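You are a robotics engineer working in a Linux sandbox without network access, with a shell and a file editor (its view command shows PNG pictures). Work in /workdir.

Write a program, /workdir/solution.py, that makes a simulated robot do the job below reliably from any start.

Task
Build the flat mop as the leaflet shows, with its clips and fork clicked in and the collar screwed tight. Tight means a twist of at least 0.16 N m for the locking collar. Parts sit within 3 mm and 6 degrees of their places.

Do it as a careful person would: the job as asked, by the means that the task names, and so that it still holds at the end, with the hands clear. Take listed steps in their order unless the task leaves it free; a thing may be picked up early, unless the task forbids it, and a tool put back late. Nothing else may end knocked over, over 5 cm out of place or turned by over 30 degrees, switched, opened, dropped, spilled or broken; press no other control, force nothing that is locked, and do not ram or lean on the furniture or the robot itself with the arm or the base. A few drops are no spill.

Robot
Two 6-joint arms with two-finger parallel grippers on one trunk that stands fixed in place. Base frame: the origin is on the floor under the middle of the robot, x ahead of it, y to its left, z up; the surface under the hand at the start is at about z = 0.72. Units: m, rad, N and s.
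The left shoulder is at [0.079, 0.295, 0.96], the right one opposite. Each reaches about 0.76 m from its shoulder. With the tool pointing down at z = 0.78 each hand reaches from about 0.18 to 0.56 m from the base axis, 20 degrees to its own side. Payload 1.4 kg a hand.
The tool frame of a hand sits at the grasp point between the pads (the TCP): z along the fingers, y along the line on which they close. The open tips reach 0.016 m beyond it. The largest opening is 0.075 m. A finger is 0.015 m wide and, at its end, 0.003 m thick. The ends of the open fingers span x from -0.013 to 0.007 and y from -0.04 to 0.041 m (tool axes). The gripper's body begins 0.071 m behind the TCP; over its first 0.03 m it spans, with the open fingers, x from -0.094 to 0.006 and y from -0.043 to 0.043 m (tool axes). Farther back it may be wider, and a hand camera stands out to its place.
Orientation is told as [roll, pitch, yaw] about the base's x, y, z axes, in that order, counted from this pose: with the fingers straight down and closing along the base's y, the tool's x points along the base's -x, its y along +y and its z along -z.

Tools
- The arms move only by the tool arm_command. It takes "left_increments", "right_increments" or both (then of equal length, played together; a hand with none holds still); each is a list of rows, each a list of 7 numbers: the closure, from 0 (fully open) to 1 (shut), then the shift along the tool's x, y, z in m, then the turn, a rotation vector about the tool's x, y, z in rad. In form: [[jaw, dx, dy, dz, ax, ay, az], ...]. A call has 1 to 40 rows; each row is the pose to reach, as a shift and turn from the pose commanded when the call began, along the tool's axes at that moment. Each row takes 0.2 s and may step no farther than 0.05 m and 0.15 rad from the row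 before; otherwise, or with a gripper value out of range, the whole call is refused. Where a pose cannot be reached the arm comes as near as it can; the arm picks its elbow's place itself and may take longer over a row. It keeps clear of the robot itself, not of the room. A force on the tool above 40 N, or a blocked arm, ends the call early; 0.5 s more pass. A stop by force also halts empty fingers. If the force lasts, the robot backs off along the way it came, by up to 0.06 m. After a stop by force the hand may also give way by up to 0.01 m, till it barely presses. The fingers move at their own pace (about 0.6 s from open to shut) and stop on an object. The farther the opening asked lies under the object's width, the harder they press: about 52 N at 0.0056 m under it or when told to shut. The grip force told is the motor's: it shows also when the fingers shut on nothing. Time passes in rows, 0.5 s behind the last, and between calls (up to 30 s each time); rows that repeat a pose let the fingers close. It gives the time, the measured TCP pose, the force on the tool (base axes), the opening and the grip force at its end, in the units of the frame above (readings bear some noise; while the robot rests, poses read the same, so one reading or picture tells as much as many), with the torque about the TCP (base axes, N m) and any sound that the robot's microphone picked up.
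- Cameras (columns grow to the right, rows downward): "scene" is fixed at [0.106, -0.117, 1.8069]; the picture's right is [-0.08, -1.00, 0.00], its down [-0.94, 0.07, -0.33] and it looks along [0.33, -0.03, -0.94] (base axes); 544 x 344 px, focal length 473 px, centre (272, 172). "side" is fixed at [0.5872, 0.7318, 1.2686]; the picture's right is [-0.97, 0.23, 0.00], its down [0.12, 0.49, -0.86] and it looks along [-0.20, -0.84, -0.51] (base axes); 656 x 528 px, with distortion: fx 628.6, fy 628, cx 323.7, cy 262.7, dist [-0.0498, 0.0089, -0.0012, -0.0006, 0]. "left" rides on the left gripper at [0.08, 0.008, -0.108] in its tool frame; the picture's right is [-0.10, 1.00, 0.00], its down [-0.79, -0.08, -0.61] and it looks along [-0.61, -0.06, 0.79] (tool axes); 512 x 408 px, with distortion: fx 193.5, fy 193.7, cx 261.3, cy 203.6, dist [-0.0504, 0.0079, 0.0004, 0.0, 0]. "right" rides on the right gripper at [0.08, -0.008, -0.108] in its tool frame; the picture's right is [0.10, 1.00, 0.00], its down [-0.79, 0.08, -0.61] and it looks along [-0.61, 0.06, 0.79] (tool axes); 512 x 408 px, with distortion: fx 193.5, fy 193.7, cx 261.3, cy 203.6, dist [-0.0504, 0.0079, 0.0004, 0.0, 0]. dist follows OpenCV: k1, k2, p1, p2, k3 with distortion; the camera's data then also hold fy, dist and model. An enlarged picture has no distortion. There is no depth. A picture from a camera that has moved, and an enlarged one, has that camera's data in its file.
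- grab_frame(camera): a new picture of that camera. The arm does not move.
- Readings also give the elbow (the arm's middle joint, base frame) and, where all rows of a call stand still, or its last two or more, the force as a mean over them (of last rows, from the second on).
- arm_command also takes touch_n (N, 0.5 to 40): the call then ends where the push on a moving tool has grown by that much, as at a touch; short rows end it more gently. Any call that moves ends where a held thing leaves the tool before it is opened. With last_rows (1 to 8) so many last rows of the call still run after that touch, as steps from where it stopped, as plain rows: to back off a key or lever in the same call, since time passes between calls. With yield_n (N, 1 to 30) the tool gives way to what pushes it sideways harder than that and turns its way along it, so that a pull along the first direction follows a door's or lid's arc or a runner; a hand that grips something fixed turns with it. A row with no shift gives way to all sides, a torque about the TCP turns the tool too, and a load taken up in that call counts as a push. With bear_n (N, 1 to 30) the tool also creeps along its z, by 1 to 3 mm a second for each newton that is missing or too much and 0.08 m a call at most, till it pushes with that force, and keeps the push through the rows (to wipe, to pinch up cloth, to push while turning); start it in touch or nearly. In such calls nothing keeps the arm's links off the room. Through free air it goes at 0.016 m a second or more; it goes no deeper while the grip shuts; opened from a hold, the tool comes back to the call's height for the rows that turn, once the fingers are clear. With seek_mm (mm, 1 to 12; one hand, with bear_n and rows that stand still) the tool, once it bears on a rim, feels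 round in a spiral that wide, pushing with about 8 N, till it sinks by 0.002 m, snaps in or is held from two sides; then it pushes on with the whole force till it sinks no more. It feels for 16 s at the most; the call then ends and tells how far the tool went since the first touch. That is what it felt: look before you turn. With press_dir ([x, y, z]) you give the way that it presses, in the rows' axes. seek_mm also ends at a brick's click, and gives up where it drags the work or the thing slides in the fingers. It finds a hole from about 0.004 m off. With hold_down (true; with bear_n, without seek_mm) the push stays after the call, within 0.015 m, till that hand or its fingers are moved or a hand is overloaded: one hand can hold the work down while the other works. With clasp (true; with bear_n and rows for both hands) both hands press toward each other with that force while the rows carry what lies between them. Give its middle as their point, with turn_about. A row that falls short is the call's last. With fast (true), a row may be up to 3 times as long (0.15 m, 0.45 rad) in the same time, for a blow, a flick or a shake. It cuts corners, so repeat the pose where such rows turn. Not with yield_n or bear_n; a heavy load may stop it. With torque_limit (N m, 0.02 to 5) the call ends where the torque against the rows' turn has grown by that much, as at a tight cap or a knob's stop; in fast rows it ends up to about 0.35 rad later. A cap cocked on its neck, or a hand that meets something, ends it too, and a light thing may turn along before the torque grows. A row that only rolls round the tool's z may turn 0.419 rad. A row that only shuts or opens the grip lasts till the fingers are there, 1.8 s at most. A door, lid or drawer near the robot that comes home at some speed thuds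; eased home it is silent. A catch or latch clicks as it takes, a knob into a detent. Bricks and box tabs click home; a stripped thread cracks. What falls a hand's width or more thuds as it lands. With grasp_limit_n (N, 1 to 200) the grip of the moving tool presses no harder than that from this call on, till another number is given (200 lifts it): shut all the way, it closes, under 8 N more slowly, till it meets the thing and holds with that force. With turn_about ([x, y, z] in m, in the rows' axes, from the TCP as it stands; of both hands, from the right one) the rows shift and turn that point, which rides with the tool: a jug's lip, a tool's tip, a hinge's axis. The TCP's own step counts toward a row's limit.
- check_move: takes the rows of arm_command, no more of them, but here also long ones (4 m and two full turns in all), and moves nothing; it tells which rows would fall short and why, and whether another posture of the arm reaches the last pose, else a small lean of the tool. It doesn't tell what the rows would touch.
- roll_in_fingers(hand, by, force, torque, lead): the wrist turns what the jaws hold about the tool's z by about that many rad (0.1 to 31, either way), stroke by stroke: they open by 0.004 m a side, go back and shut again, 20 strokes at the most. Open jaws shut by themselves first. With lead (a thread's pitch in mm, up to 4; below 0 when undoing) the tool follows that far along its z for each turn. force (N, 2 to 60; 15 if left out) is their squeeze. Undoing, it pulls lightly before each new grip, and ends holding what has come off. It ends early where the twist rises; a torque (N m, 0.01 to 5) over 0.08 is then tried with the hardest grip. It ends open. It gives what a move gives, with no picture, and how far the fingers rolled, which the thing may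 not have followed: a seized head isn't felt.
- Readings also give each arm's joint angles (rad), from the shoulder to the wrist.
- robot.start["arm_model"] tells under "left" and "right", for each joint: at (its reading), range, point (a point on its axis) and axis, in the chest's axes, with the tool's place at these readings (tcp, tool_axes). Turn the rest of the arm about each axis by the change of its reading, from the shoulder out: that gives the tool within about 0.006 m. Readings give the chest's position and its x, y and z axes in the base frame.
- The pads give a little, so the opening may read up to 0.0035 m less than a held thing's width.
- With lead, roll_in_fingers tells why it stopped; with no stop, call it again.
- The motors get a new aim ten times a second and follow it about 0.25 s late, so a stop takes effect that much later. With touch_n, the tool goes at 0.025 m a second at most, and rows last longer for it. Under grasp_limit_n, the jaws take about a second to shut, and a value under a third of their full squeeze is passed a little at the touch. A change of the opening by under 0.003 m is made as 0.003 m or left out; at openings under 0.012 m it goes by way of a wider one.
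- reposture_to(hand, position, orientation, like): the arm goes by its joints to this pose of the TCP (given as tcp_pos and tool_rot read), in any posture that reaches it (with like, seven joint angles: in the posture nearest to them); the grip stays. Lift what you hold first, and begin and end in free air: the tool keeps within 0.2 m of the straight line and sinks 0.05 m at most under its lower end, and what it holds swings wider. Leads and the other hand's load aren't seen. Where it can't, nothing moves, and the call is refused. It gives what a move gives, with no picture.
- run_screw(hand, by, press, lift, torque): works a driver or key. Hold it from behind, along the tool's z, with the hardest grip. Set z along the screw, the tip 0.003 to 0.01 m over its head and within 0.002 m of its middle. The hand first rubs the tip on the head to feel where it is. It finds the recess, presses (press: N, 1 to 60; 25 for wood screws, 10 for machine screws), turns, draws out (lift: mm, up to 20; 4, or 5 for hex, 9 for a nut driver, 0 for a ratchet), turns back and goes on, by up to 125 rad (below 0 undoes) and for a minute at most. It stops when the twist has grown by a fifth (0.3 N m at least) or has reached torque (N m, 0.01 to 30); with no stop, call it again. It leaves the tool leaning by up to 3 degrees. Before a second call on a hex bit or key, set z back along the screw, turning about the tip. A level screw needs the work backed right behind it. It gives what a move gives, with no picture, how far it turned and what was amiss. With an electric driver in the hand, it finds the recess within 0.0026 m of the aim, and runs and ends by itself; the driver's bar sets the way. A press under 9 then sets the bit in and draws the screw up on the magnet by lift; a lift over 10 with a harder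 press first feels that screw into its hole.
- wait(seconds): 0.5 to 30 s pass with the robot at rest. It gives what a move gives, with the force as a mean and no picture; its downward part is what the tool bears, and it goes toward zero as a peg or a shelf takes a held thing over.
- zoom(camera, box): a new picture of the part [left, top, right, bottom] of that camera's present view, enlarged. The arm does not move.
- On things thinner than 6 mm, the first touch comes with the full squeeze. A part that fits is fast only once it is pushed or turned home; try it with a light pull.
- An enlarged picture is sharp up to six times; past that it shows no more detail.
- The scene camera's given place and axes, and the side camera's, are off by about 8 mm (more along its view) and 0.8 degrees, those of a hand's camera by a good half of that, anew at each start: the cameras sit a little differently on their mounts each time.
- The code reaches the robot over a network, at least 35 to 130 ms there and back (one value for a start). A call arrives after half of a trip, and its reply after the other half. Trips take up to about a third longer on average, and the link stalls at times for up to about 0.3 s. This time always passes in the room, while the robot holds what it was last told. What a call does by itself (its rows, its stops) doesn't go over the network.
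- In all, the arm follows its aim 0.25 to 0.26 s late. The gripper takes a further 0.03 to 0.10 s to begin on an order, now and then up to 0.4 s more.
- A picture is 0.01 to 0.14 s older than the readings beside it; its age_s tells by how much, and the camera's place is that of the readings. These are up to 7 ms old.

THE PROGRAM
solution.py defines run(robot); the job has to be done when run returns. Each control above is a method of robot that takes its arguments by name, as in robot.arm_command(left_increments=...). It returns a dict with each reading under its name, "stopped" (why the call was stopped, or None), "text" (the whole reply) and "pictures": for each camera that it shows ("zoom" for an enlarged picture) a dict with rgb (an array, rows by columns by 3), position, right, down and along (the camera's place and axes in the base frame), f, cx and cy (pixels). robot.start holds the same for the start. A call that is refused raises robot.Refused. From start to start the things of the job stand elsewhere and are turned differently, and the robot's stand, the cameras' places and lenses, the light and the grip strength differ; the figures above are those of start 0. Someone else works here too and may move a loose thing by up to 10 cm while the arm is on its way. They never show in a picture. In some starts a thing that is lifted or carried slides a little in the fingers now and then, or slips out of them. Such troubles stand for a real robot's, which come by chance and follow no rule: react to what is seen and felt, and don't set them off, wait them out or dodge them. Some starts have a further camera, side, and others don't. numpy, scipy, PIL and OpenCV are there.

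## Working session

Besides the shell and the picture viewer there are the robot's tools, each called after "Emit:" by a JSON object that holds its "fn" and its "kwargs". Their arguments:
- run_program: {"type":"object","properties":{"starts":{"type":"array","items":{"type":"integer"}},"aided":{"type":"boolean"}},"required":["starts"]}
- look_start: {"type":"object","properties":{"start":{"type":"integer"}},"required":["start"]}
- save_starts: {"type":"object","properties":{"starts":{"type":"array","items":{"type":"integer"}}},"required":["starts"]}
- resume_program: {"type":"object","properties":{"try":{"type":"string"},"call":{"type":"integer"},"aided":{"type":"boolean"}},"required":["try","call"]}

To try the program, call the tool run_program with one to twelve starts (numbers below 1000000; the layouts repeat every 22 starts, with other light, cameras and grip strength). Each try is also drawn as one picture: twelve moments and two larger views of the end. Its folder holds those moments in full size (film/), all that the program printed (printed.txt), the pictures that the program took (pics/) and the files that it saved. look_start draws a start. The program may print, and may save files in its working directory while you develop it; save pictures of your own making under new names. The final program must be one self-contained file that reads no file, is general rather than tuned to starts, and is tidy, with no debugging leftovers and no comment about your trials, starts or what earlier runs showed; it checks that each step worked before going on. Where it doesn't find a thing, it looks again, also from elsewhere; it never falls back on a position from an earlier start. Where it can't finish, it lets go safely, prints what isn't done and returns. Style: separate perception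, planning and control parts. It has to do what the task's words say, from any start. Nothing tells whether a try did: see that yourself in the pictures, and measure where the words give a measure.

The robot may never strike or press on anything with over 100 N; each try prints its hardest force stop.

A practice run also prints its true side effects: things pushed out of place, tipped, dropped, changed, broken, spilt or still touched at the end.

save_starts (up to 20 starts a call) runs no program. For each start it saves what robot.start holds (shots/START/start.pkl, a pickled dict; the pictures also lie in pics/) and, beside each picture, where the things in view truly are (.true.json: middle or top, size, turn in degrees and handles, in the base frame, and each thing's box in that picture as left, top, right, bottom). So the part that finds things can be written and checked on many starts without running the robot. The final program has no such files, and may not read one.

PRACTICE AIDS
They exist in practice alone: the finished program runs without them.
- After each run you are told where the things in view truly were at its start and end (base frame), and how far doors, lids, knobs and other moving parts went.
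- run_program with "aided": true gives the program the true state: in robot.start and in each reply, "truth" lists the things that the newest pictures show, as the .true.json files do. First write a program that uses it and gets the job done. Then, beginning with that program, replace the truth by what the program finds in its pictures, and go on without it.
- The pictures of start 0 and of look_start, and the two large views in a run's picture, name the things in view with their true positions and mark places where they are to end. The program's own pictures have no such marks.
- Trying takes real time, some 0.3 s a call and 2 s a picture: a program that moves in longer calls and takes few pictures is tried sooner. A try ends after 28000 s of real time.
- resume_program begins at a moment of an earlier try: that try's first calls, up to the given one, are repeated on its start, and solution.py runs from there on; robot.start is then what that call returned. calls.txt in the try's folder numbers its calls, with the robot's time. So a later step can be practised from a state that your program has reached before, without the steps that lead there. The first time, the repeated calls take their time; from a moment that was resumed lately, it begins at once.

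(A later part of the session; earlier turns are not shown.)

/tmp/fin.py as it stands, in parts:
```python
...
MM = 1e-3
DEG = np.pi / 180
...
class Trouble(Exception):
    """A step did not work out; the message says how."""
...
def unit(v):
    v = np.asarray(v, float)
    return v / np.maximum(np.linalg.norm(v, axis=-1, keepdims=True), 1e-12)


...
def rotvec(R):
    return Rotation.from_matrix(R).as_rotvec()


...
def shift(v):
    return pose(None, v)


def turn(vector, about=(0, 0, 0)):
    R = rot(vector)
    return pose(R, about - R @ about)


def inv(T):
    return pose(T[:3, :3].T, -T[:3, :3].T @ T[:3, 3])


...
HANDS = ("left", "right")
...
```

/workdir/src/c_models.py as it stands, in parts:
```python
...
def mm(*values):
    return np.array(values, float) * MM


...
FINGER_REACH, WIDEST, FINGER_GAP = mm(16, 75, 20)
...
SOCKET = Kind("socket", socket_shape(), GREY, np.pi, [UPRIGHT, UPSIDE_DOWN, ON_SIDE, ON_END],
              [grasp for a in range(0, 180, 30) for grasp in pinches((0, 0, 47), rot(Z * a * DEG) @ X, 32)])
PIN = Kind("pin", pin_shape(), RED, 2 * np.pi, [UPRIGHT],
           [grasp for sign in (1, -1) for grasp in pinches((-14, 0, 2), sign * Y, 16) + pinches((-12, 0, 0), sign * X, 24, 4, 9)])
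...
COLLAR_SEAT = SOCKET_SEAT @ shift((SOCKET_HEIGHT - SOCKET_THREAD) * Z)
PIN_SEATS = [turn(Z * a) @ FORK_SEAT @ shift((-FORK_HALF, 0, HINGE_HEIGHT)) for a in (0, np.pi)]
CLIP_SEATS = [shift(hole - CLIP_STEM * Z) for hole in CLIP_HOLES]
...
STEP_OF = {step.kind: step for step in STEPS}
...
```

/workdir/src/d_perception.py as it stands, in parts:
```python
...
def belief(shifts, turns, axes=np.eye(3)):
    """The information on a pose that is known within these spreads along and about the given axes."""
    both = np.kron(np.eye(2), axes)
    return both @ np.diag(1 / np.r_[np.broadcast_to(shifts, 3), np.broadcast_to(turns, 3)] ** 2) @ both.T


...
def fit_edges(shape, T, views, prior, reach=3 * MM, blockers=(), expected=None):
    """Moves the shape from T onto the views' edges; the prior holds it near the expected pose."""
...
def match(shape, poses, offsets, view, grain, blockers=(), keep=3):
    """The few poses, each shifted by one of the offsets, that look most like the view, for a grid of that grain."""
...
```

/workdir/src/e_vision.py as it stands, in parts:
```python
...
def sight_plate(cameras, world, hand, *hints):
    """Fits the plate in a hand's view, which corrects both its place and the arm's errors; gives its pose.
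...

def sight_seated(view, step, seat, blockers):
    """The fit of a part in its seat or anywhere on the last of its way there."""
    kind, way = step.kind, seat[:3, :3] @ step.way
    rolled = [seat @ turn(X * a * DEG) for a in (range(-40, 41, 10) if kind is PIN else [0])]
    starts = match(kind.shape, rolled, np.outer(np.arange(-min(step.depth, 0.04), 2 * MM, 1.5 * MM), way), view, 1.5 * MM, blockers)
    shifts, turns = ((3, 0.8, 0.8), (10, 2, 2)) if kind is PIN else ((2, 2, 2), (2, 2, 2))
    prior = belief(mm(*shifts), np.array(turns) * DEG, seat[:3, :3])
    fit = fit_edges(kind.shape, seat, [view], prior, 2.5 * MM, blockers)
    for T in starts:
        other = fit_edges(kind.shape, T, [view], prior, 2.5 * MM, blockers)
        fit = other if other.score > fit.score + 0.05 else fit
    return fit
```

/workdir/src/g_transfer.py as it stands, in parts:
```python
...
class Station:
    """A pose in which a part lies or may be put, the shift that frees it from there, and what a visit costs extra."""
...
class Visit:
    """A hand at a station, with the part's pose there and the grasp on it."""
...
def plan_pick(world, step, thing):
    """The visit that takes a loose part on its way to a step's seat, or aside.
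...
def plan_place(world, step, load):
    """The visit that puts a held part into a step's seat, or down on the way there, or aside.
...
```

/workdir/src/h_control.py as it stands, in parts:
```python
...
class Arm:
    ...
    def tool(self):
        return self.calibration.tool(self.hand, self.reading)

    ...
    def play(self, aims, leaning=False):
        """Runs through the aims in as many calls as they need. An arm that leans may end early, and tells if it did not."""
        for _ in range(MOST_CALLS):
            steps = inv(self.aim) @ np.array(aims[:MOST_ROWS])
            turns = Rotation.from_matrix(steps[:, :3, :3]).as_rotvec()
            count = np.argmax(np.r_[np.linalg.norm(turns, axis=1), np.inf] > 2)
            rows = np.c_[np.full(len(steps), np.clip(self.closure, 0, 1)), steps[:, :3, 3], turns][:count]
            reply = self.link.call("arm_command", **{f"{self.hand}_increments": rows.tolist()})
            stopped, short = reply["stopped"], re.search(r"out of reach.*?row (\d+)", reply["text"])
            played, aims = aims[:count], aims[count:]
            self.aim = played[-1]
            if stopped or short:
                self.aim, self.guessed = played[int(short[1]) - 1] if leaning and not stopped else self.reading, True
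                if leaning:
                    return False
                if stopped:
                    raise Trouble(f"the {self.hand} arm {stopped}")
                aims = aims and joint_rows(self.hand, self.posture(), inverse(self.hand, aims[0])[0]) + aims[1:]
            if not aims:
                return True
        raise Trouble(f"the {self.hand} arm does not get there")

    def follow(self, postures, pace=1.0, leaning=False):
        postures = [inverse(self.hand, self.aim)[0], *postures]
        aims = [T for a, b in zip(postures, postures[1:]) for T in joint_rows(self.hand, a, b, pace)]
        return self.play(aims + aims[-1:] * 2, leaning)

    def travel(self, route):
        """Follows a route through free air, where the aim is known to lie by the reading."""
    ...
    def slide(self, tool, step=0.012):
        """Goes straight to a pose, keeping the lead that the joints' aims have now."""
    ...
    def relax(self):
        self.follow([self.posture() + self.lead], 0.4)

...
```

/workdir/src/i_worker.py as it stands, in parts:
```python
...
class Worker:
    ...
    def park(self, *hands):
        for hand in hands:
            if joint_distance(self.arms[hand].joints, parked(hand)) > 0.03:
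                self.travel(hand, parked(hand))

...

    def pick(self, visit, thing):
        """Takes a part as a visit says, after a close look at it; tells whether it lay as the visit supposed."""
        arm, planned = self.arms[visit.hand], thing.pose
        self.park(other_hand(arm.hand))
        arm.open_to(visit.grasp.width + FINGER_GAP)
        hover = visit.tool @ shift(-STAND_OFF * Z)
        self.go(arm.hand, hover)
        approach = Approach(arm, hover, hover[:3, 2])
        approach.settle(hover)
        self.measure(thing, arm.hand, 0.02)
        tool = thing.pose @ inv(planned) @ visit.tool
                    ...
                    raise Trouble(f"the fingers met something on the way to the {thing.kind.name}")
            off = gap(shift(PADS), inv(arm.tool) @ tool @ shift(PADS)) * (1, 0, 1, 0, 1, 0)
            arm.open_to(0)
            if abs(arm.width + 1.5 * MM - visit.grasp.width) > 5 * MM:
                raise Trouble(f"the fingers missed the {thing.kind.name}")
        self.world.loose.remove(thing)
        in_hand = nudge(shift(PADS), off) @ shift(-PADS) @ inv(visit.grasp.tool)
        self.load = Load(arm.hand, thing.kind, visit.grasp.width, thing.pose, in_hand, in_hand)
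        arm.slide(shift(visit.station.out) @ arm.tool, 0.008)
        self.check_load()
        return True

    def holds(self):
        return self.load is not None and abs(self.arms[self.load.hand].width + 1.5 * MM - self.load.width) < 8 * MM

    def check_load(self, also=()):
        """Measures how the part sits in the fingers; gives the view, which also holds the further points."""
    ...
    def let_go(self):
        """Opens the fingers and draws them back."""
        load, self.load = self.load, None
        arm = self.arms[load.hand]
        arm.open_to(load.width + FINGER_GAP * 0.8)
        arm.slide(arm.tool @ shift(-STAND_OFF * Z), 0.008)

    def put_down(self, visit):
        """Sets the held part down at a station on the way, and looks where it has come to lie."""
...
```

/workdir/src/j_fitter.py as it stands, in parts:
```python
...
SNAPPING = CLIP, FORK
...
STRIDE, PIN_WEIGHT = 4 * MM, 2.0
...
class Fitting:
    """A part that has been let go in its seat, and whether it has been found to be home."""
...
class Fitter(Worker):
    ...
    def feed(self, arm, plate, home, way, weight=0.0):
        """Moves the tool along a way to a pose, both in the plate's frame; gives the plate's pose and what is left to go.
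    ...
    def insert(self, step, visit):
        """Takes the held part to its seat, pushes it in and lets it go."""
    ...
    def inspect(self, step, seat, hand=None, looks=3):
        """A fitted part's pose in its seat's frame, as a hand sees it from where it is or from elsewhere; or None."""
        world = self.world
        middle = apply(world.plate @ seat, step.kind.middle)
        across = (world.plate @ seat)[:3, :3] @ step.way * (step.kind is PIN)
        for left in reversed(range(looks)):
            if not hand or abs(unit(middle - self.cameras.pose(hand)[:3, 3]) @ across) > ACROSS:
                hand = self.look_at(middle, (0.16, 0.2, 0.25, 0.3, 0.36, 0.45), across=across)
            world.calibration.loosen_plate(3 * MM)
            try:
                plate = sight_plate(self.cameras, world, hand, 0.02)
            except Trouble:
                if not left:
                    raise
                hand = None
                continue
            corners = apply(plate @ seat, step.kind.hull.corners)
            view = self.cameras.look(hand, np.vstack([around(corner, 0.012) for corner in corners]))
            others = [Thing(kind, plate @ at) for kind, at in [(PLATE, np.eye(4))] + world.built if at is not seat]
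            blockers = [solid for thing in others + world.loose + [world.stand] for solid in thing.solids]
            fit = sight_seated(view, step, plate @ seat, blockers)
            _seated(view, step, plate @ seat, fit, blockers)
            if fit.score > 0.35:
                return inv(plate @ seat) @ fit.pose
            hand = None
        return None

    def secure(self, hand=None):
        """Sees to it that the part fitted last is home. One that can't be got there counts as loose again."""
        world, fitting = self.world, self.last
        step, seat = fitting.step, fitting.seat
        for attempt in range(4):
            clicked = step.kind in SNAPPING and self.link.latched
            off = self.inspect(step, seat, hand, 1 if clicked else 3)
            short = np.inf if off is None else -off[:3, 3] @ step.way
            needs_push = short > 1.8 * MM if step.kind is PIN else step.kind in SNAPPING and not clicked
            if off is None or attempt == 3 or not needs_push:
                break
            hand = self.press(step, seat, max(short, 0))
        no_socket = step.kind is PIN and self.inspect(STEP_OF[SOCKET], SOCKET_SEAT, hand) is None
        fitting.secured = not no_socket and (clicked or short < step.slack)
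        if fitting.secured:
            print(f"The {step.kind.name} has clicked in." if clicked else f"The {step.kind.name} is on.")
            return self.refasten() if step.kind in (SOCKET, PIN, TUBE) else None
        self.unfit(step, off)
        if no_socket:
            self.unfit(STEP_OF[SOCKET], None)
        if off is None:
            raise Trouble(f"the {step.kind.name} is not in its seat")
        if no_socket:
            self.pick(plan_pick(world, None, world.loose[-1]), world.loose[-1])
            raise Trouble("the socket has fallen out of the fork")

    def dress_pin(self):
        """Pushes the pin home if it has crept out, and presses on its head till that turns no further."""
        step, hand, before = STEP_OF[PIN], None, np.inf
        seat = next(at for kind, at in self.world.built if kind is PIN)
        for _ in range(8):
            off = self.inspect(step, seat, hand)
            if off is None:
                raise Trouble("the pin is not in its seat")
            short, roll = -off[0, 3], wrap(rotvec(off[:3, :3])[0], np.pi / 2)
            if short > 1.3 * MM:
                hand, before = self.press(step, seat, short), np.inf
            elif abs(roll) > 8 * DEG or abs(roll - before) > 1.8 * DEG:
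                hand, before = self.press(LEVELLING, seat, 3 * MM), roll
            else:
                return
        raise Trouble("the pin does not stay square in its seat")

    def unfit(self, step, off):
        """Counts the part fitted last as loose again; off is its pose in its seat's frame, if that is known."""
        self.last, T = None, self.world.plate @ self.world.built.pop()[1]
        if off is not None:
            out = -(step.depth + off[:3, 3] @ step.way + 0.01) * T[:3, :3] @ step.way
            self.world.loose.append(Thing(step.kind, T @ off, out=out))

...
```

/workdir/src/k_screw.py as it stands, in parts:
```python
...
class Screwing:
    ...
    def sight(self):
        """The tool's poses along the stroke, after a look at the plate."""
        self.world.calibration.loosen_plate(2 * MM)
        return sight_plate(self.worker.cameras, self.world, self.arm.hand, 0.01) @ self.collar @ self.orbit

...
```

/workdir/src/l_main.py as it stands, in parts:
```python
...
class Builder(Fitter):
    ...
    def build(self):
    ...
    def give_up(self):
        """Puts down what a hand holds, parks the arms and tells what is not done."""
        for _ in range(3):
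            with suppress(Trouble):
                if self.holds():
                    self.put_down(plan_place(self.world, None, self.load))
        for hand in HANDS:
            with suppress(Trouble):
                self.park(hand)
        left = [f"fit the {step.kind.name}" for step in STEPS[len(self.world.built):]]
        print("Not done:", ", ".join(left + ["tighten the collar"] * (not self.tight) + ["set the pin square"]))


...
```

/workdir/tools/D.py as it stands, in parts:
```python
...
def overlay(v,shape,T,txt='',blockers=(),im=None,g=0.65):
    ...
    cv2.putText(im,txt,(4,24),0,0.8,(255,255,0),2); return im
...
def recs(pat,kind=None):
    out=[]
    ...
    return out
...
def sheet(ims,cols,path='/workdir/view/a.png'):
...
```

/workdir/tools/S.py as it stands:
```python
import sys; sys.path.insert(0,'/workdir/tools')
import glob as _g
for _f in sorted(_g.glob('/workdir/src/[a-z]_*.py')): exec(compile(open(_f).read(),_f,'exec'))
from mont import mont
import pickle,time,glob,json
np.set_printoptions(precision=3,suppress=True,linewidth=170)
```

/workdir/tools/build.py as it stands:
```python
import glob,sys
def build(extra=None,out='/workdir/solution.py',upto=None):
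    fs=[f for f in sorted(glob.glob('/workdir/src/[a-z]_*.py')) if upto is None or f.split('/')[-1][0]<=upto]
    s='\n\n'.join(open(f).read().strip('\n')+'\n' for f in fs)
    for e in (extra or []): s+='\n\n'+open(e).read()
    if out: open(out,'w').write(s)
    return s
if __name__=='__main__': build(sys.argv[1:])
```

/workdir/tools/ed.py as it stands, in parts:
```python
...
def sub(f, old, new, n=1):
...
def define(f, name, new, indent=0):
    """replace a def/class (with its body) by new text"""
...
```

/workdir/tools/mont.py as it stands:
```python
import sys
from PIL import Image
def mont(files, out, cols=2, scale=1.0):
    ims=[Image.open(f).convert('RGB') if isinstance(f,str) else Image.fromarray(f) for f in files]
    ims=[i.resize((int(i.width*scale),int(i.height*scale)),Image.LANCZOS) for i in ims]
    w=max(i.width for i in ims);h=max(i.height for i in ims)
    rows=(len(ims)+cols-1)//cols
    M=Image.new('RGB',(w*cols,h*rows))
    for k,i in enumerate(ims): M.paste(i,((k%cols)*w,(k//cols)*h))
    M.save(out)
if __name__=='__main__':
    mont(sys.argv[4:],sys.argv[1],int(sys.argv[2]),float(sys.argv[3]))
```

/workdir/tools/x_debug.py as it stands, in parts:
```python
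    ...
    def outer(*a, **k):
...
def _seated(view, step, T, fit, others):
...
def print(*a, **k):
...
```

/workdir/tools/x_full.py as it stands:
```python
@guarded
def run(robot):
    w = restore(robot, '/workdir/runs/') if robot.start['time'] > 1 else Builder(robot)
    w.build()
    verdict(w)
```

```bash
cd /workdir && cat tools/D.py | head -70; cat > /tmp/e3.py <<'E'
import sys; sys.path.insert(0,'tools')
from ed import *
define('e_vision', 'sight_seated', '''
def sight_seated(view, step, seat, blockers):
    """The fit of a part in its seat or anywhere on the last of its way there. A pin that is far out hangs its head."""
    kind, stages = step.kind, [(seat, np.arange(-min(step.depth, 0.04), 2 * MM, 1.5 * MM))]
    if kind is PIN:
        stages = [(seat, mm(*np.arange(-25, 2, 1.5))), (seat @ DROOP, mm(*np.arange(-39, -20, 1.5)))]
    starts = []
    for T, depths in stages:
        rolled = [T @ turn(X * a * DEG) for a in (range(-40, 41, 10) if kind is PIN else [0])]
        starts += match(kind.shape, rolled, np.outer(depths, T[:3, :3] @ step.way), view, 1.5 * MM, blockers)
    shifts, turns = ((3, 0.8, 0.8), (10, 2, 2)) if kind is PIN else ((2, 2, 2), (2, 2, 2))
    prior = belief(mm(*shifts), np.array(turns) * DEG, seat[:3, :3])
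    fit = fit_edges(kind.shape, seat, [view], prior, 2.5 * MM, blockers)
    for T in starts:
        other = fit_edges(kind.shape, T, [view], prior, 2.5 * MM, blockers)
        fit = other if other.score > fit.score + 0.05 else fit
    return fit
''')
sub('c_models', "PIN_SEATS = [", "DROOP = shift(-1.2 * MM * Z) @ turn(-11 * DEG * Y)\nPIN_SEATS = [")
E
python /tmp/e3.py
```

```text
from S import *
import os
def load(run): return pickle.load(open(run+'/log.pkl','rb'))
RUNS=sorted(glob.glob('/workdir/runs/009_*')+glob.glob('/workdir/runs/010_*'))
G=lambda a,g=0.65:((np.asarray(a)/255.)**g*255).astype(np.uint8)
KN={'mop plate':PLATE,'cloth clip':CLIP,'swivel fork':FORK,'handle socket':SOCKET,'pivot pin':PIN,'handle tube':TUBE,'locking collar':COLLAR,'handle stand':STAND}
BY={k.name:k for k in KN.values()}
def campose(c): return pose(Rotation.from_matrix(np.c_[c['right'],c['down'],c['along']]).as_matrix(),c['position'])
def tpose(t):
    k=KN[t['name']]; R=rot(Z*t['yaw']*DEG)@(rot(X*np.pi/2) if t['tilt']>45 else np.eye(3)); return pose(R,t['centre']-R@k.middle)
def things(log): return [(KN[t['name']],tpose(t)) for l in log if l['tag']=='things' for t in l['things'] if t['name'] in KN]
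def tchroma(log,cam):
    c=[l for l in log if l['tag']=='wide' and l['cam']==cam][0]['pic']; v=View(c['rgb'],campose(c),c['f'],(c['cx']-.5,c['cy']-.5),(0,0))
    uv=v.project(disc(0.2,0.01)+[0.45,-0.1,0.72]); uv=uv[v.shows(uv)]; a,b=chroma(sample(v.image,uv)); return np.median(a),np.median(b)
def mkview(log,l,cam=None):
    c=l['pic']; h=l['cam']; bl=[s.moved(l['read'][h]) for s in finger_solids(l['width'][h])] if h in HANDS else []
    v=View(c['rgb'],campose(c),c['f'],(c['cx']-.5,c['cy']-.5),tchroma(log,h),bl); v.rgb=c['rgb']
    if cam is not None:
        D=cam@inv(v.camera); v.camera=cam; v.blockers=[s.moved(D) for s in v.blockers]
    return v
def overlay(v,shape,T,txt='',blockers=(),im=None,g=0.65):
    im=G(np.clip(v.image,0,255),g).copy() if im is None else im; e=visible_edges(shape,T,v,blockers)
    for p,w in zip(e.uv,e.weight): cv2.circle(im,(int(round(p[0])),int(round(p[1]))),1,(0,255,0) if w==1 else (255,0,255),-1)
    cv2.putText(im,txt,(4,24),0,0.8,(255,255,0),2); return im
def calibrated(r,log):
    pl=pickle.load(open('/tmp/plates.pkl','rb')); c=Calibration(); P=[T for k,T in things(log) if k is PLATE][0]; c.state[-3:]=P[0,3],P[1,3],heading(P[:3,0]); c.spread[-3:,-3:]=np.diag([4e-4,4e-4,.006])**2
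    for i,l in enumerate(log):
        if l['tag']=='plate':
            h=l['cam']; rd=l['read'][h]; c.update(h,rd,Fit(c.tool(h,rd)@inv(rd)@pl[r,i][0],pl[r,i][1],1,1,99))
    return c
def calview(log,l,c):
    h=l['cam']; return mkview(log,l,c.tool(h,l['read'][h])@inv(l['read'][h])@campose(l['pic'])) if h in HANDS else mkview(log,l)
def _rich(x):
    if isinstance(x,dict) and '_view' in x:
        rgb=cv2.imdecode(x['_view'],1); v=View(rgb,x['camera'],x['f'],x['centre'],x['chroma'],_rich(x['blockers'])); v.rgb=rgb; return v
    if isinstance(x,dict) and '_solid' in x: return Solid(x['_solid'].astype(float),x['planes'].astype(float))
    if isinstance(x,list): return [_rich(y) for y in x]
    return x
class Rec:
    def __init__(s,f):
        s.__dict__.update({k:_rich(v) for k,v in pickle.load(open(f,'rb')).items()}); s.file=f
        if isinstance(getattr(s,'kind',0),str): s.kind=BY[s.kind]
def recs(pat,kind=None):
    out=[]
    for f in sorted(glob.glob('/workdir/runs/'+pat)):
        if kind is None or pickle.load(open(f,'rb')).get('kind')==kind: out.append(Rec(f))
    return out
def big(v,shape,T,scale=2,g=0.55,txt=''):
    im=cv2.resize(G(v.rgb,g),None,fx=scale,fy=scale,interpolation=cv2.INTER_CUBIC); e=visible_edges(shape,T,v)
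    for p,w in zip((e.uv+.5)*scale-.5,e.weight): cv2.circle(im,(int(round(p[0])),int(round(p[1]))),1,(0,255,0) if w==1 else (0,0,255),-1)
    uv=v.project(apply(T,shape.corners))*scale; lo=np.maximum(uv.min(0)-25,0).astype(int); hi=(uv.max(0)+25).astype(int)
    im=im[lo[1]:hi[1],lo[0]:hi[0]].copy(); cv2.putText(im,txt,(4,18),0,0.55,(255,255,0),2); return im
def sheet(ims,cols,path='/workdir/view/a.png'):
    h=max(i.shape[0] for i in ims); w=max(i.shape[1] for i in ims); rows=-(-len(ims)//cols); S=np.zeros((h*rows,w*cols,3),np.uint8)
    for k,i in enumerate(ims): S[k//cols*h:k//cols*h+i.shape[0],k%cols*w:k%cols*w+i.shape[1]]=i
    cv2.imwrite(path,S[...,::-1])
_KINDS=[PLATE,LEAFLET,STAND,CLIP,FORK,SOCKET,PIN,TUBE,COLLAR]
def ckworld(path):
    import gzip; d=pickle.load(gzip.open('/workdir/runs/'+path)); c=Calibration(); w=World(c); c.state,c.spread=d['state'],d['spread']
    th=lambda t:t and Thing(_KINDS[t[0]],t[1],t[2]); seats=[s for st in STEPS for s in st.seats]
    w.built=[(_KINDS[k],seats[i]) for k,i in d['built']]; w.loose=[th(t) for t in d['loose']]; w.stand,w.leaflet,w.bare,w.wall=th(d['stand']),th(d['leaflet']),d['bare'],d['wall']
    w.d=d; w.load=d['load'] and Load(d['load'][0],_KINDS[d['load'][1]],d['load'][2],*([np.eye(4)]*(len(d['load'])==5)),*d['load'][3:]); return w
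_IDX={}
def nextview(r,k=1):
    """the k-th zoom after a record's view, from the same place"""
    run=os.path.dirname(os.path.dirname(r.file))
    if run not in _IDX: _IDX[run]=[(f,json.load(open(f))) for f in sorted(glob.glob(run+'/pics/*_zoom.json'),key=lambda f:int(os.path.basename(f).split('_')[0]))]
    L=_IDX[run]; v=r.view
    for i,(f,j) in enumerate(L):
        if abs(j['f']-v.f)<0.2 and abs(j['cx']-.5-v.centre[0])<0.2 and abs(j['cy']-.5-v.centre[1])<0.2 and np.array_equal(cv2.imread(f[:-4]+'png')[...,::-1],v.rgb):
```

```bash
cd /workdir && cat tools/py tools/S.py | head -20; cat > /tmp/t1.py <<'E'
from D import *
ims=[]
for r in recs('054_start44/rec/[34]*_seated.pkl','pin')+recs('054_start3[5-9]/rec/*_seated.pkl','pin')+recs('046_start1[5-9]/rec/*_seated.pkl','pin')[::4]:
    f=sight_seated(r.view,STEP_OF[PIN],r.T,r.blockers)
    g=lambda T:(lambda o:np.r_[o[:3,3]*1000,rotvec(o[:3,:3])/DEG].round(1))(inv(r.T)@T)
    print(r.file[14:],'%.2f'%f.score,g(f.pose),'old',g(r.result)[[0,3]])
    if '44' in r.file[14:26]: ims.append(overlay(r.view,PIN.shape,f.pose,'%.2f'%f.score,r.blockers))
sheet(ims[:9],3)
E
tools/py /tmp/t1.py
```

```text
#!/bin/bash
OMP_NUM_THREADS=1 OPENBLAS_NUM_THREADS=1 PYTHONPATH=$PYTHONPATH:/workdir/tools exec python "$@"
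import sys; sys.path.insert(0,'/workdir/tools')
import glob as _g
for _f in sorted(_g.glob('/workdir/src/[a-z]_*.py')): exec(compile(open(_f).read(),_f,'exec'))
from mont import mont
import pickle,time,glob,json
np.set_printoptions(precision=3,suppress=True,linewidth=170)
054_start44/rec/330_seated.pkl 0.38 [-21.   -0.5  -5.2   1.2 -11.2   0.9] old [-18.3   1. ]
054_start44/rec/334_seated.pkl 0.91 [-29.9   0.   -6.9   8.4 -11.1   0.2] old [-32.5   5.4]
054_start44/rec/356_seated.pkl 0.78 [-30.1  -0.4  -5.6  14.9 -10.5   4.2] old [-0.8 -8. ]
054_start44/rec/359_seated.pkl 0.82 [-30.1  -0.8  -5.6  -2.4  -7.6  -0.7] old [-19.1 -44.5]
054_start44/rec/376_seated.pkl 0.65 [-27.9  -0.6  -5.1  18.1 -10.1   4.6] old [-28.7 -25. ]
054_start44/rec/379_seated.pkl 0.91 [-29.5  -1.4  -6.5  11.8 -10.6   2.9] old [-33.1 -46.1]
054_start44/rec/403_seated.pkl 0.88 [-29.3  -1.3  -7.   28.8  -9.2   3.8] old [-15.   -2.6]
054_start44/rec/407_seated.pkl 0.72 [-29.3  -0.5  -5.5  22.3  -9.7   3.6] old [-22.1  -3.3]
054_start44/rec/410_seated.pkl 0.87 [-30.1  -1.2  -6.1  17.2 -10.    3.2] old [-19.3 -47.8]
054_start35/rec/384_seated.pkl 0.86 [-0.6  0.2 -0.5  0.  -1.5 -1. ] old [-0.6  0. ]
054_start35/rec/790_seated.pkl 0.80 [-1.1  0.4 -0.5  4.4 -2.6 -0.4] old [-1.1  4.4]
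054_start35/rec/803_seated.pkl 0.87 [-1.3  0.4 -0.5  0.  -0.9 -0.1] old [-1.3  0. ]
054_start35/rec/815_seated.pkl 0.88 [-1.2  0.4 -0.5  1.  -1.  -0.2] old [-1.2  1. ]
054_start37/rec/397_seated.pkl 0.75 [-0.3  0.2 -0.6  0.5 -1.9 -0.5] old [-0.3  0.5]
054_start37/rec/906_seated.pkl 0.89 [-1.1  0.3 -0.6  1.9 -1.9 -0.7] old [-1.1  1.9]
054_start37/rec/917_seated.pkl 0.90 [-1.   0.7 -0.1 -4.3 -0.4 -0.4] old [-1.  -4.3]
054_start37/rec/929_seated.pkl 0.88 [-1.   0.7 -0.1 -5.1 -0.4 -0.5] old [-1.  -5.1]
054_start38/rec/413_seated.pkl 0.77 [-0.7 -0.1 -0.4  2.6 -1.7  0.5] old [-0.7  2.6]
054_start38/rec/843_seated.pkl 0.21 [-1.2  0.   0.  -0.2 -0.2  0.2] old [-1.2 -0.2]
054_start38/rec/846_seated.pkl 0.91 [-0.9  0.4  0.   7.3 -1.3 -0.9] old [-0.9  7.3]
054_start38/rec/858_seated.pkl 0.94 [-0.7  0.5 -0.3  3.2 -0.3 -0.7] old [-0.7  3.2]
054_start38/rec/870_seated.pkl 0.91 [-0.6  0.2  0.1  2.8 -0.7 -0.9] old [-0.6  2.8]
054_start39/rec/1011_seated.pkl 0.88 [-0.5  0.  -0.5 -2.  -1.   0.1] old [-0.5 -2. ]
054_start39/rec/422_seated.pkl 0.88 [-0.5  0.1 -0.5 -0.9 -1.3 -0.1] old [-0.5 -0.9]
054_start39/rec/946_seated.pkl 0.20 [-1.2  0.1  0.   0.3 -0.1  0.7] old [-1.2  0.3]
054_start39/rec/949_seated.pkl 0.87 [-1.2 -0.2 -0.3 -9.8 -3.1 -0.5] old [-1.2 -9.8]
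054_start39/rec/963_seated.pkl 0.89 [-1.3  0.2 -0.3 -2.2 -1.1  0.2] old [-1.3 -2.2]
054_start39/rec/984_seated.pkl 0.82 [-0.5  0.4  0.  -9.1 -0.3 -0.8] old [-0.5 -9.1]
054_start39/rec/998_seated.pkl 0.89 [-0.4  0.1 -0.5 -1.3 -1.  -0. ] old [-0.4 -1.3]
046_start15/rec/1007_seated.pkl 0.90 [-0.6  0.4 -0.6 -4.  -0.5 -0.9] old [-0.6 -4. ]
046_start15/rec/947_seated.pkl 0.93 [-0.3  0.7 -0.3  2.9 -0.8 -1. ] old [-0.3  2.9]
046_start15/rec/994_seated.pkl 0.89 [-0.5  0.4 -0.6 -4.9 -0.6 -0.8] old [-0.5 -4.9]
046_start16/rec/842_seated.pkl 0.81 [-0.3  0.5  0.1  2.5 -0.6 -0.8] old [-0.3  2.5]
046_start17/rec/922_seated.pkl 0.82 [-0.7  0.1 -0.3  6.4 -2.9 -0.5] old [-0.7  6.4]
046_start18/rec/1033_seated.pkl 0.90 [-0.3  0.6 -0.1 -5.1 -0.4 -0. ] old [-0.3 -5.1]
046_start18/rec/1078_seated.pkl 0.90 [-0.2  0.5 -0.  -4.3 -0.5  0. ] old [-0.2 -4.3]
046_start18/rec/1144_seated.pkl 0.90 [-0.3  0.5 -0.  -5.1 -0.2 -0.2] old [-0.3 -5.1]
046_start18/rec/1192_seated.pkl 0.89 [-0.4  0.5 -0.  -5.3 -0.4  0.1] old [-0.4 -5.3]
046_start18/rec/1259_seated.pkl 0.89 [-0.3  0.6 -0.1 -4.5 -0.4 -0. ] old [-0.3 -4.5]
046_start18/rec/1307_seated.pkl 0.90 [-0.5  0.6 -0.3 -4.5 -0.2 -0.2] old [-0.5 -4.5]
046_start18/rec/1371_seated.pkl 0.89 [-0.4  0.5 -0.  -4.9 -0.4 -0.1] old [-0.4 -4.9]
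046_start18/rec/1418_seated.pkl 0.90 [-0.4  0.4 -0.  -4.6 -0.4  0. ] old [-0.4 -4.6]
046_start18/rec/1483_seated.pkl 0.90 [-0.5  0.4  0.  -5.1 -0.4  0. ] old [-0.5 -5.1]
046_start18/rec/1528_seated.pkl 0.89 [-0.5  0.6 -0.  -4.7 -0.4 -0. ] old [-0.5 -4.7]
046_start18/rec/1592_seated.pkl 0.90 [-0.5  0.5 -0.1 -4.8 -0.4 -0. ] old [-0.5 -4.8]
046_start18/rec/1639_seated.pkl 0.87 [-0.7  0.5 -0.  -4.5 -0.4  0.1] old [-0.7 -4.5]
046_start18/rec/1709_seated.pkl 0.90 [-0.7  0.5 -0.  -4.6 -0.4 -0. ] old [-0.7 -4.6]
046_start18/rec/1755_seated.pkl 0.90 [-0.7  0.5 -0.  -4.9 -0.4  0. ] old [-0.7 -4.9]
046_start18/rec/1822_seated.pkl 0.90 [-0.9  0.6 -0.1 -4.8 -0.4 -0. ] old [-0.9 -4.8]
046_start18/rec/1868_seated.pkl 0.90 [-0.9  0.5 -0.1 -4.8 -0.4  0.1] old [-0.9 -4.8]
046_start18/rec/1942_seated.pkl 0.90 [-0.2  0.6 -0.  -5.  -0.4 -0.1] old [-0.2 -5. ]
046_start18/rec/1987_seated.pkl 0.89 [-0.2  0.5 -0.  -4.9 -0.4  0.1] old [-0.2 -4.9]
046_start18/rec/903_seated.pkl 0.90 [-0.8  0.6 -0.1 -5.1 -0.4  0. ] old [-0.8 -5.1]
046_start18/rec/949_seated.pkl 0.90 [-0.9  0.6 -0.1 -4.9 -0.3 -0. ] old [-0.9 -4.9]
046_start19/rec/848_seated.pkl 0.68 [-1.2 -0.  -0.6  7.8 -1.9 -0.6] old [-1.2  7.8]
046_start19/rec/896_seated.pkl 0.92 [-1.1  0.3 -0.5  2.8 -1.4 -0.4] old [-1.1  2.8]
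```

```bash
cd /workdir && cat > /tmp/e4.py <<'E'
import sys; sys.path.insert(0,'tools')
from ed import *
sub('i_worker', '''    def pick(self, visit, thing):
        """Takes a part as a visit says, after a close look at it; tells whether it lay as the visit supposed."""
''', '''    def grip(self, visit, thing):
        """Grips a part as a visit says, after a close look at it; tells whether it lay as the visit supposed."""
''')
sub('i_worker', '''        arm.slide(shift(visit.station.out) @ arm.tool, 0.008)
        self.check_load()
        return True
''', '''        return True

    def pick(self, visit, thing):
        if self.grip(visit, thing):
            arm = self.arms[visit.hand]
            arm.slide(shift(visit.station.out) @ arm.tool, 0.008)
            self.check_load()
        return self.load is not None
''')
sub('j_fitter', '''            needs_push = short > 1.8 * MM if step.kind is PIN else step.kind in SNAPPING and not clicked
''', '''            needs_push = 1.8 * MM < short < 12 * MM if step.kind is PIN else step.kind in SNAPPING and not clicked
''')
sub('j_fitter', '''        self.unfit(step, off)
        if no_socket:
            self.unfit(STEP_OF[SOCKET], None)
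        if off is None:
            raise Trouble(f"the {step.kind.name} is not in its seat")
        if no_socket:
            self.pick(plan_pick(world, None, world.loose[-1]), world.loose[-1])
            raise Trouble("the socket has fallen out of the fork")
''', '''        self.unfit(step, off)
        if step.kind is PIN and off is not None:
            self.draw_pin(fitting)
        if no_socket:
            self.unfit(STEP_OF[SOCKET], None)
            raise Trouble("the socket has fallen out of the fork")
        if off is None or step.kind is PIN:
            raise Trouble(f"the {step.kind.name} is not in its seat")

    def draw_pin(self, fitting):
        """Grips the pin that has not gone home and draws it out by sight. If that fails, it counts as fitted again."""
        world, pin = self.world, self.world.loose[-1]
        try:
            if not any(self.grip(plan_pick(world, fitting.step, pin), pin) for _ in range(2)):
                raise Trouble("the pin does not stay where it is")
            arm = self.arms[self.load.hand]
            plate = sight_plate(self.cameras, world, arm.hand, 0.012, (), self.load)
            out = pin.out @ plate[:3, :3]
            _, left = self.feed(arm, plate, shift(out) @ inv(plate) @ arm.tool, unit(out), PIN_WEIGHT / 2)
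            arm.relax()
            if left > 5 * MM:
                raise Trouble("the pin sticks in the fork")
        except Trouble:
            world.built.append((PIN, fitting.seat))
            self.last = fitting
            if self.load:
                self.let_go()
            raise
''')
sub('j_fitter', '''        world, fitting = self.world, self.last
        step, seat = fitting.step, fitting.seat
''', '''        fitting = self.last
        step, seat = fitting.step, fitting.seat
''')
sub('j_fitter', '''            out = -(step.depth + off[:3, 3] @ step.way + 0.01) * T[:3, :3] @ step.way
''', '''            out = -(step.depth + off[:3, 3] @ step.way + 0.01) * (T @ off)[:3, :3] @ step.way
''')
sub('l_main', '''        for _ in range(3):
            with suppress(Trouble):
                if self.holds():
                    self.put_down(plan_place(self.world, None, self.load))
''', '''        for anywhere in (True, True, False):
            with suppress(Trouble):
                if self.holds():
                    load = self.load
                    back = Visit(load.hand, Station(load.lay, 0.03 * Z), load.lay, load.grasp)
                    self.put_down(plan_place(self.world, None, load) if anywhere else back)
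''')
E
python /tmp/e4.py; cat tools/mk.sh tools/mkm.sh; cat tools/x_resume* 2>/dev/null; sed -n 322,332p runs/054_start44/calls.txt | cut -c1-120;  grep -n CHECKPOINT runs/054_start36/log.txt | sed -n 8,14p; sed -n 294,299p runs/054_start44/calls.txt | cut -c1-100
```

```text
#!/bin/bash
# tools/mk.sh [checkpoint]  -> debug build
cd /workdir
cat > tools/x_full.py <<F
@guarded
def run(robot):
    w = restore(robot, '/workdir/runs/$1') if robot.start['time'] > 1 else Builder(robot)
    ${2:-w.build()}
    verdict(w)
F
python tools/build.py tools/x_debug.py tools/x_full.py
cd /tmp && python -c "
import sys; sys.path.insert(0,'/workdir'); import solution"
#!/bin/bash
# tools/mkm.sh 'stmt' RUN/ck_NNN.pkl ...  -> debug build that picks the checkpoint by the robot's time
cd /workdir; stmt="$1"; shift
python - "$stmt" "$@" <<'P'
import sys
d={}
for c in sys.argv[2:]:
    run,n=c.split('/')[0],int(c[-7:-4])
    t=[float(l.split()[1]) for l in open(f'/workdir/runs/{run}/calls.txt') if l.split()[0]==str(n)][0]; d[t]=c
open('tools/x_full.py','w').write(f'''@guarded
def run(robot):
    d = {d!r}
    w = restore(robot, '/workdir/runs/' + d[min(d, key=lambda t: abs(t - robot.start['time']))])
    {sys.argv[1]}
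    verdict(w)
''')
print(d)
P
python tools/build.py tools/x_debug.py tools/x_full.py
322 557.4 s zoom
323 559.1 s arm_command
324 559.2 s zoom
325 561.0 s arm_command
326 562.4 s arm_command
327 563.4 s arm_command
328 566.0 s arm_command
329 566.1 s zoom
330 566.4 s zoom
331 571.4 s arm_command
332 574.6 s arm_command
239:[206 36s] CHECKPOINT holding
287:[236 38s] CHECKPOINT step 4
303:[250 39s] CHECKPOINT holding
360:[291 42s] CHECKPOINT trouble
386:[318 50s] CHECKPOINT trouble
403:[335 56s] CHECKPOINT step 4
421:[349 57s] CHECKPOINT holding
294 521.0 s arm_command
295 522.0 s arm_command
296 523.9 s arm_command
297 523.9 s zoom
298 530.9 s arm_command
299 534.1 s arm_command
```

```bash
cd /workdir && sed -i 's/Station(load.lay, 0.03 \* Z)/Station(load.lay, 0.06 * Z)/' src/l_main.py && cat >> tools/x_debug.py <<'E'

def until(w, n):
    inner = w.proceed
    def proceed():
        if len(w.world.built) >= n and w.last and w.last.secured: w.park(*HANDS); w.done = True
        else: inner()
    w.proceed = proceed; w.build()
def as_fitted(w, kind, k=0, n=None):
    st = STEP_OF[kind]; seat = st.seats[k]
    if kind is PIN: seat = min(st.seats, key=lambda T: np.linalg.norm((w.world.plate @ T)[:3, 3] - w.arms[w.load.hand].tool[:3, 3]))
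    w.load = None; w.world.built.append((kind, seat)); w.last = Fitting(st, seat)
    for a in w.arms.values(): a.aim = a.reading; a.closure = 1 - a.width / WIDEST
    if n: _N[0] = n
E
sed -n 246,251p runs/054_start36/calls.txt; tools/mkm.sh 'as_fitted(w, PIN, n=328) if 560 < robot.start["time"] < 570 else 0; until(w, 7 if len(w.world.built) > 4 else 5)' 054_start44/ck_297.pkl 054_start36/ck_250.pkl
```

```text
246 416.4 s arm_command
247 417.7 s arm_command
248 419.4 s arm_command
249 421.2 s arm_command
250 421.2 s zoom
251 426.3 s arm_command
{523.9: '054_start44/ck_297.pkl', 421.2: '054_start36/ck_250.pkl'}
```

Emit:
{"fn": "resume_program", "kwargs": {"try": "054_start44", "call": 328, "aided": true}}

```text
start 44: the program ran to its end; ended at 1081 s after 362 calls; force stops 0; side effects: none; picture: runs/055_start44/film.png
truly, at the start (base frame, m): mop plate middle [0.462, -0.093, 0.729], turned -89.0 degrees; handle socket middle [0.645, -0.103, 0.759], turned 95.0 degrees; pivot pin middle [0.448, 0.175, 0.728], turned 70.0 degrees; handle tube middle [0.508, -0.328, 0.834], turned -101.0 degrees; cloth clip middle [0.404, 0.083, 0.73], turned 164.0 degrees; cloth clip middle [0.634, -0.046, 0.73], turned 58.0 degrees; cloth clip middle [0.571, 0.071, 0.73], turned -161.0 degrees; cloth clip middle [0.392, 0.264, 0.73], turned -153.0 degrees; swivel fork middle [0.547, 0.167, 0.736], turned -36.0 degrees; locking collar middle [0.511, -0.432, 0.733], turned 143.0 degrees; brown card box lid flap middle [0.533, 0.325, 0.721], turned to 0.0 degrees (shut 90.0, open 0.0); brown card box right lid wing middle [0.432, 0.421, 0.721], turned to 0.0 degrees (shut 90.0, open 0.0); brown card box lid middle [0.533, 0.424, 0.721], turned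 to 0.0 degrees (shut 90.0, open 0.0); handle stand middle [0.508, -0.328, 0.745], turned -101.0 degrees; brown card box right back ear middle [0.422, 0.528, 0.721], turned to 0.0 degrees (shut 90.0, open 0.0); brown card box left lid wing middle [0.634, 0.421, 0.721], turned to 0.0 degrees (shut 90.0, open 0.0)
truly, at the end (base frame, m): mop plate middle [0.461, -0.085, 0.729], turned -88.0 degrees; handle socket middle [0.462, -0.085, 0.783], turned 92.0 degrees; pivot pin middle [0.462, -0.123, 0.759], turned -90.0 degrees; handle tube middle [0.508, -0.328, 0.834], turned -101.0 degrees; cloth clip middle [0.487, -0.18, 0.739], turned 96.0 degrees; cloth clip middle [0.441, -0.181, 0.739], turned 26.0 degrees; cloth clip middle [0.435, 0.009, 0.738], turned 160.0 degrees; cloth clip middle [0.482, 0.01, 0.739], turned 28.0 degrees; swivel fork middle [0.461, -0.085, 0.751], turned 92.0 degrees; locking collar middle [0.511, -0.432, 0.733], turned 143.0 degrees; brown card box right lid wing middle [0.432, 0.421, 0.721], turned to 0.0 degrees (shut 90.0, open 0.0); brown card box right back ear middle [0.422, 0.528, 0.721], turned to 0.0 degrees (shut 90.0, open 0.0); handle stand middle [0.508, -0.328, 0.745], turned -101.0 degrees; brown card box lid flap middle [0.533, 0.325, 0.721], turned to 0.0 degrees (shut 90.0, open 0.0); brown card box lid middle [0.533, 0.424, 0.721], turned to 0.0 degrees (shut 90.0, open 0.0); brown card box right side middle [0.422, 0.637, 0.721], turned to 0.0 degrees (shut 90.0, open 0.0)
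truly, parts that move: brown card box lid flap turns from 90 (shut) to 0 (open) degrees: 0 at the start, 0 to 0 on the way, 0 at the end; brown card box right lid wing turns from 90 (shut) to 0 (open) degrees: 0 at the start, 0 to 0 on the way, 0 at the end; brown card box lid turns from 90 (shut) to 0 (open) degrees: 0 at the start, 0 to 0 on the way, 0 at the end; brown card box right back ear turns from 90 (shut) to 0 (open) degrees: 0 at the start, 0 to 0 on the way, 0 at the end; brown card box left lid wing turns from 90 (shut) to 0 (open) degrees: 0 at the start, 0 to 0 on the way, 0 at the end; brown card box right side turns from 90 (shut) to 0 (open) degrees: 0 at the start, 0 to 0 on the way, 0 at the end; brown card box back wall turns from 90 (shut) to 0 (open) degrees: -0 at the start, -0 to -0 on the way, -0 at the end; brown card box left back ear turns from 90 (shut) to 0 (open) degrees: 0 at the start, 0 to 0 on the way, 0 at the end
```

Emit:
{"fn": "resume_program", "kwargs": {"try": "054_start44", "call": 296, "aided": true}}

```text
start 44: the program ran to its end; ended at 578 s after 47 calls; force stops 0; side effects: none; picture: runs/056_start44/film.png
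truly, at the start (base frame, m): mop plate middle [0.462, -0.093, 0.729], turned -89.0 degrees; handle socket middle [0.645, -0.103, 0.759], turned 95.0 degrees; pivot pin middle [0.448, 0.175, 0.728], turned 70.0 degrees; handle tube middle [0.508, -0.328, 0.834], turned -101.0 degrees; cloth clip middle [0.404, 0.083, 0.73], turned 164.0 degrees; cloth clip middle [0.634, -0.046, 0.73], turned 58.0 degrees; cloth clip middle [0.571, 0.071, 0.73], turned -161.0 degrees; cloth clip middle [0.392, 0.264, 0.73], turned -153.0 degrees; swivel fork middle [0.547, 0.167, 0.736], turned -36.0 degrees; locking collar middle [0.511, -0.432, 0.733], turned 143.0 degrees; brown card box lid flap middle [0.533, 0.325, 0.721], turned to 0.0 degrees (shut 90.0, open 0.0); brown card box right lid wing middle [0.432, 0.421, 0.721], turned to 0.0 degrees (shut 90.0, open 0.0); brown card box lid middle [0.533, 0.424, 0.721], turned to 0.0 degrees (shut 90.0, open 0.0); handle stand middle [0.508, -0.328, 0.745], turned -101.0 degrees; brown card box right back ear middle [0.422, 0.528, 0.721], turned to 0.0 degrees (shut 90.0, open 0.0); brown card box left lid wing middle [0.634, 0.421, 0.721], turned to 0.0 degrees (shut 90.0, open 0.0)
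truly, at the end (base frame, m): mop plate middle [0.461, -0.092, 0.729], turned -88.0 degrees; handle socket middle [0.461, -0.093, 0.783], turned 92.0 degrees; pivot pin middle [0.461, -0.103, 0.762], turned -88.0 degrees; handle tube middle [0.508, -0.328, 0.834], turned -101.0 degrees; cloth clip middle [0.486, -0.187, 0.739], turned 96.0 degrees; cloth clip middle [0.44, -0.188, 0.739], turned 26.0 degrees; cloth clip middle [0.435, 0.002, 0.738], turned 160.0 degrees; cloth clip middle [0.481, 0.003, 0.739], turned 28.0 degrees; swivel fork middle [0.461, -0.092, 0.751], turned 92.0 degrees; locking collar middle [0.511, -0.432, 0.733], turned 143.0 degrees; brown card box right lid wing middle [0.432, 0.421, 0.721], turned to 0.0 degrees (shut 90.0, open 0.0); brown card box right back ear middle [0.422, 0.528, 0.721], turned to 0.0 degrees (shut 90.0, open 0.0); handle stand middle [0.508, -0.328, 0.745], turned -101.0 degrees; brown card box lid flap middle [0.533, 0.325, 0.721], turned to 0.0 degrees (shut 90.0, open 0.0); brown card box lid middle [0.533, 0.424, 0.721], turned to 0.0 degrees (shut 90.0, open 0.0); brown card box right side middle [0.422, 0.637, 0.721], turned to 0.0 degrees (shut 90.0, open 0.0)
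truly, parts that move: brown card box lid flap turns from 90 (shut) to 0 (open) degrees: 0 at the start, 0 to 0 on the way, 0 at the end; brown card box right lid wing turns from 90 (shut) to 0 (open) degrees: 0 at the start, 0 to 0 on the way, 0 at the end; brown card box lid turns from 90 (shut) to 0 (open) degrees: 0 at the start, 0 to 0 on the way, 0 at the end; brown card box right back ear turns from 90 (shut) to 0 (open) degrees: 0 at the start, 0 to 0 on the way, 0 at the end; brown card box left lid wing turns from 90 (shut) to 0 (open) degrees: 0 at the start, 0 to 0 on the way, 0 at the end; brown card box right side turns from 90 (shut) to 0 (open) degrees: 0 at the start, 0 to 0 on the way, 0 at the end; brown card box back wall turns from 90 (shut) to 0 (open) degrees: -0 at the start, -0 to -0 on the way, -0 at the end; brown card box left back ear turns from 90 (shut) to 0 (open) degrees: 0 at the start, 0 to 0 on the way, 0 at the end
```

Emit:
{"fn": "resume_program", "kwargs": {"try": "054_start36", "call": 249, "aided": true}}

```text
start 36: the program ran to its end; ended at 504 s after 51 calls; force stops 0; side effects: none; picture: runs/057_start36/film.png
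truly, at the start (base frame, m): mop plate middle [0.361, -0.063, 0.729], turned 101.0 degrees; handle socket middle [0.529, -0.49, 0.759], turned -115.0 degrees; pivot pin middle [0.513, -0.134, 0.728], turned -142.0 degrees; handle tube middle [0.581, -0.301, 0.834], turned -69.0 degrees; cloth clip middle [0.527, -0.202, 0.73], turned -1.0 degrees; cloth clip middle [0.624, -0.187, 0.73], turned 148.0 degrees; cloth clip middle [0.322, 0.168, 0.73], turned -55.0 degrees; cloth clip middle [0.701, -0.078, 0.73], turned 152.0 degrees; swivel fork middle [0.628, 0.168, 0.736], turned -105.0 degrees; locking collar middle [0.314, -0.265, 0.733], turned -151.0 degrees; brown card box lid flap middle [0.533, 0.275, 0.721], turned to 0.0 degrees (shut 90.0, open 0.0); brown card box right lid wing middle [0.432, 0.371, 0.721], turned to 0.0 degrees (shut 90.0, open 0.0); handle stand middle [0.581, -0.301, 0.745], turned -69.0 degrees; brown card box lid middle [0.533, 0.374, 0.721], turned to 0.0 degrees (shut 90.0, open 0.0); brown card box right back ear middle [0.422, 0.478, 0.721], turned to 0.0 degrees (shut 90.0, open 0.0)
truly, at the end (base frame, m): mop plate middle [0.361, -0.063, 0.729], turned 101.0 degrees; handle socket middle [0.529, -0.49, 0.759], turned -115.0 degrees; pivot pin middle [0.513, -0.134, 0.728], turned -142.0 degrees; handle tube middle [0.581, -0.301, 0.834], turned -69.0 degrees; cloth clip middle [0.402, -0.152, 0.739], turned -22.0 degrees; cloth clip middle [0.366, 0.035, 0.739], turned 30.0 degrees; cloth clip middle [0.321, 0.026, 0.739], turned 155.0 degrees; cloth clip middle [0.357, -0.161, 0.739], turned -136.0 degrees; swivel fork middle [0.361, -0.063, 0.751], turned 101.0 degrees; locking collar middle [0.314, -0.265, 0.733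], turned -151.0 degrees; brown card box right lid wing middle [0.432, 0.371, 0.721], turned to 0.0 degrees (shut 90.0, open 0.0); brown card box right back ear middle [0.422, 0.478, 0.721], turned to 0.0 degrees (shut 90.0, open 0.0); brown card box right side middle [0.422, 0.587, 0.721], turned to 0.0 degrees (shut 90.0, open 0.0); brown card box lid middle [0.533, 0.374, 0.721], turned to 0.0 degrees (shut 90.0, open 0.0); brown card box lid flap middle [0.533, 0.275, 0.721], turned to 0.0 degrees (shut 90.0, open 0.0); brown card box back wall middle [0.533, 0.478, 0.721], turned to -0.0 degrees (shut 90.0, open 0.0)
truly, parts that move: brown card box lid flap turns from 90 (shut) to 0 (open) degrees: 0 at the start, 0 to 0 on the way, 0 at the end; brown card box right lid wing turns from 90 (shut) to 0 (open) degrees: 0 at the start, 0 to 0 on the way, 0 at the end; brown card box lid turns from 90 (shut) to 0 (open) degrees: 0 at the start, 0 to 0 on the way, 0 at the end; brown card box right back ear turns from 90 (shut) to 0 (open) degrees: 0 at the start, 0 to 0 on the way, 0 at the end; brown card box right side turns from 90 (shut) to 0 (open) degrees: 0 at the start, 0 to 0 on the way, 0 at the end; brown card box back wall turns from 90 (shut) to 0 (open) degrees: -0 at the start, -0 to -0 on the way, -0 at the end; brown card box left lid wing turns from 90 (shut) to 0 (open) degrees: 0 at the start, 0 to 0 on the way, 0 at the end; brown card box left back ear turns from 90 (shut) to 0 (open) degrees: 0 at the start, 0 to 0 on the way, 0 at the end
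```

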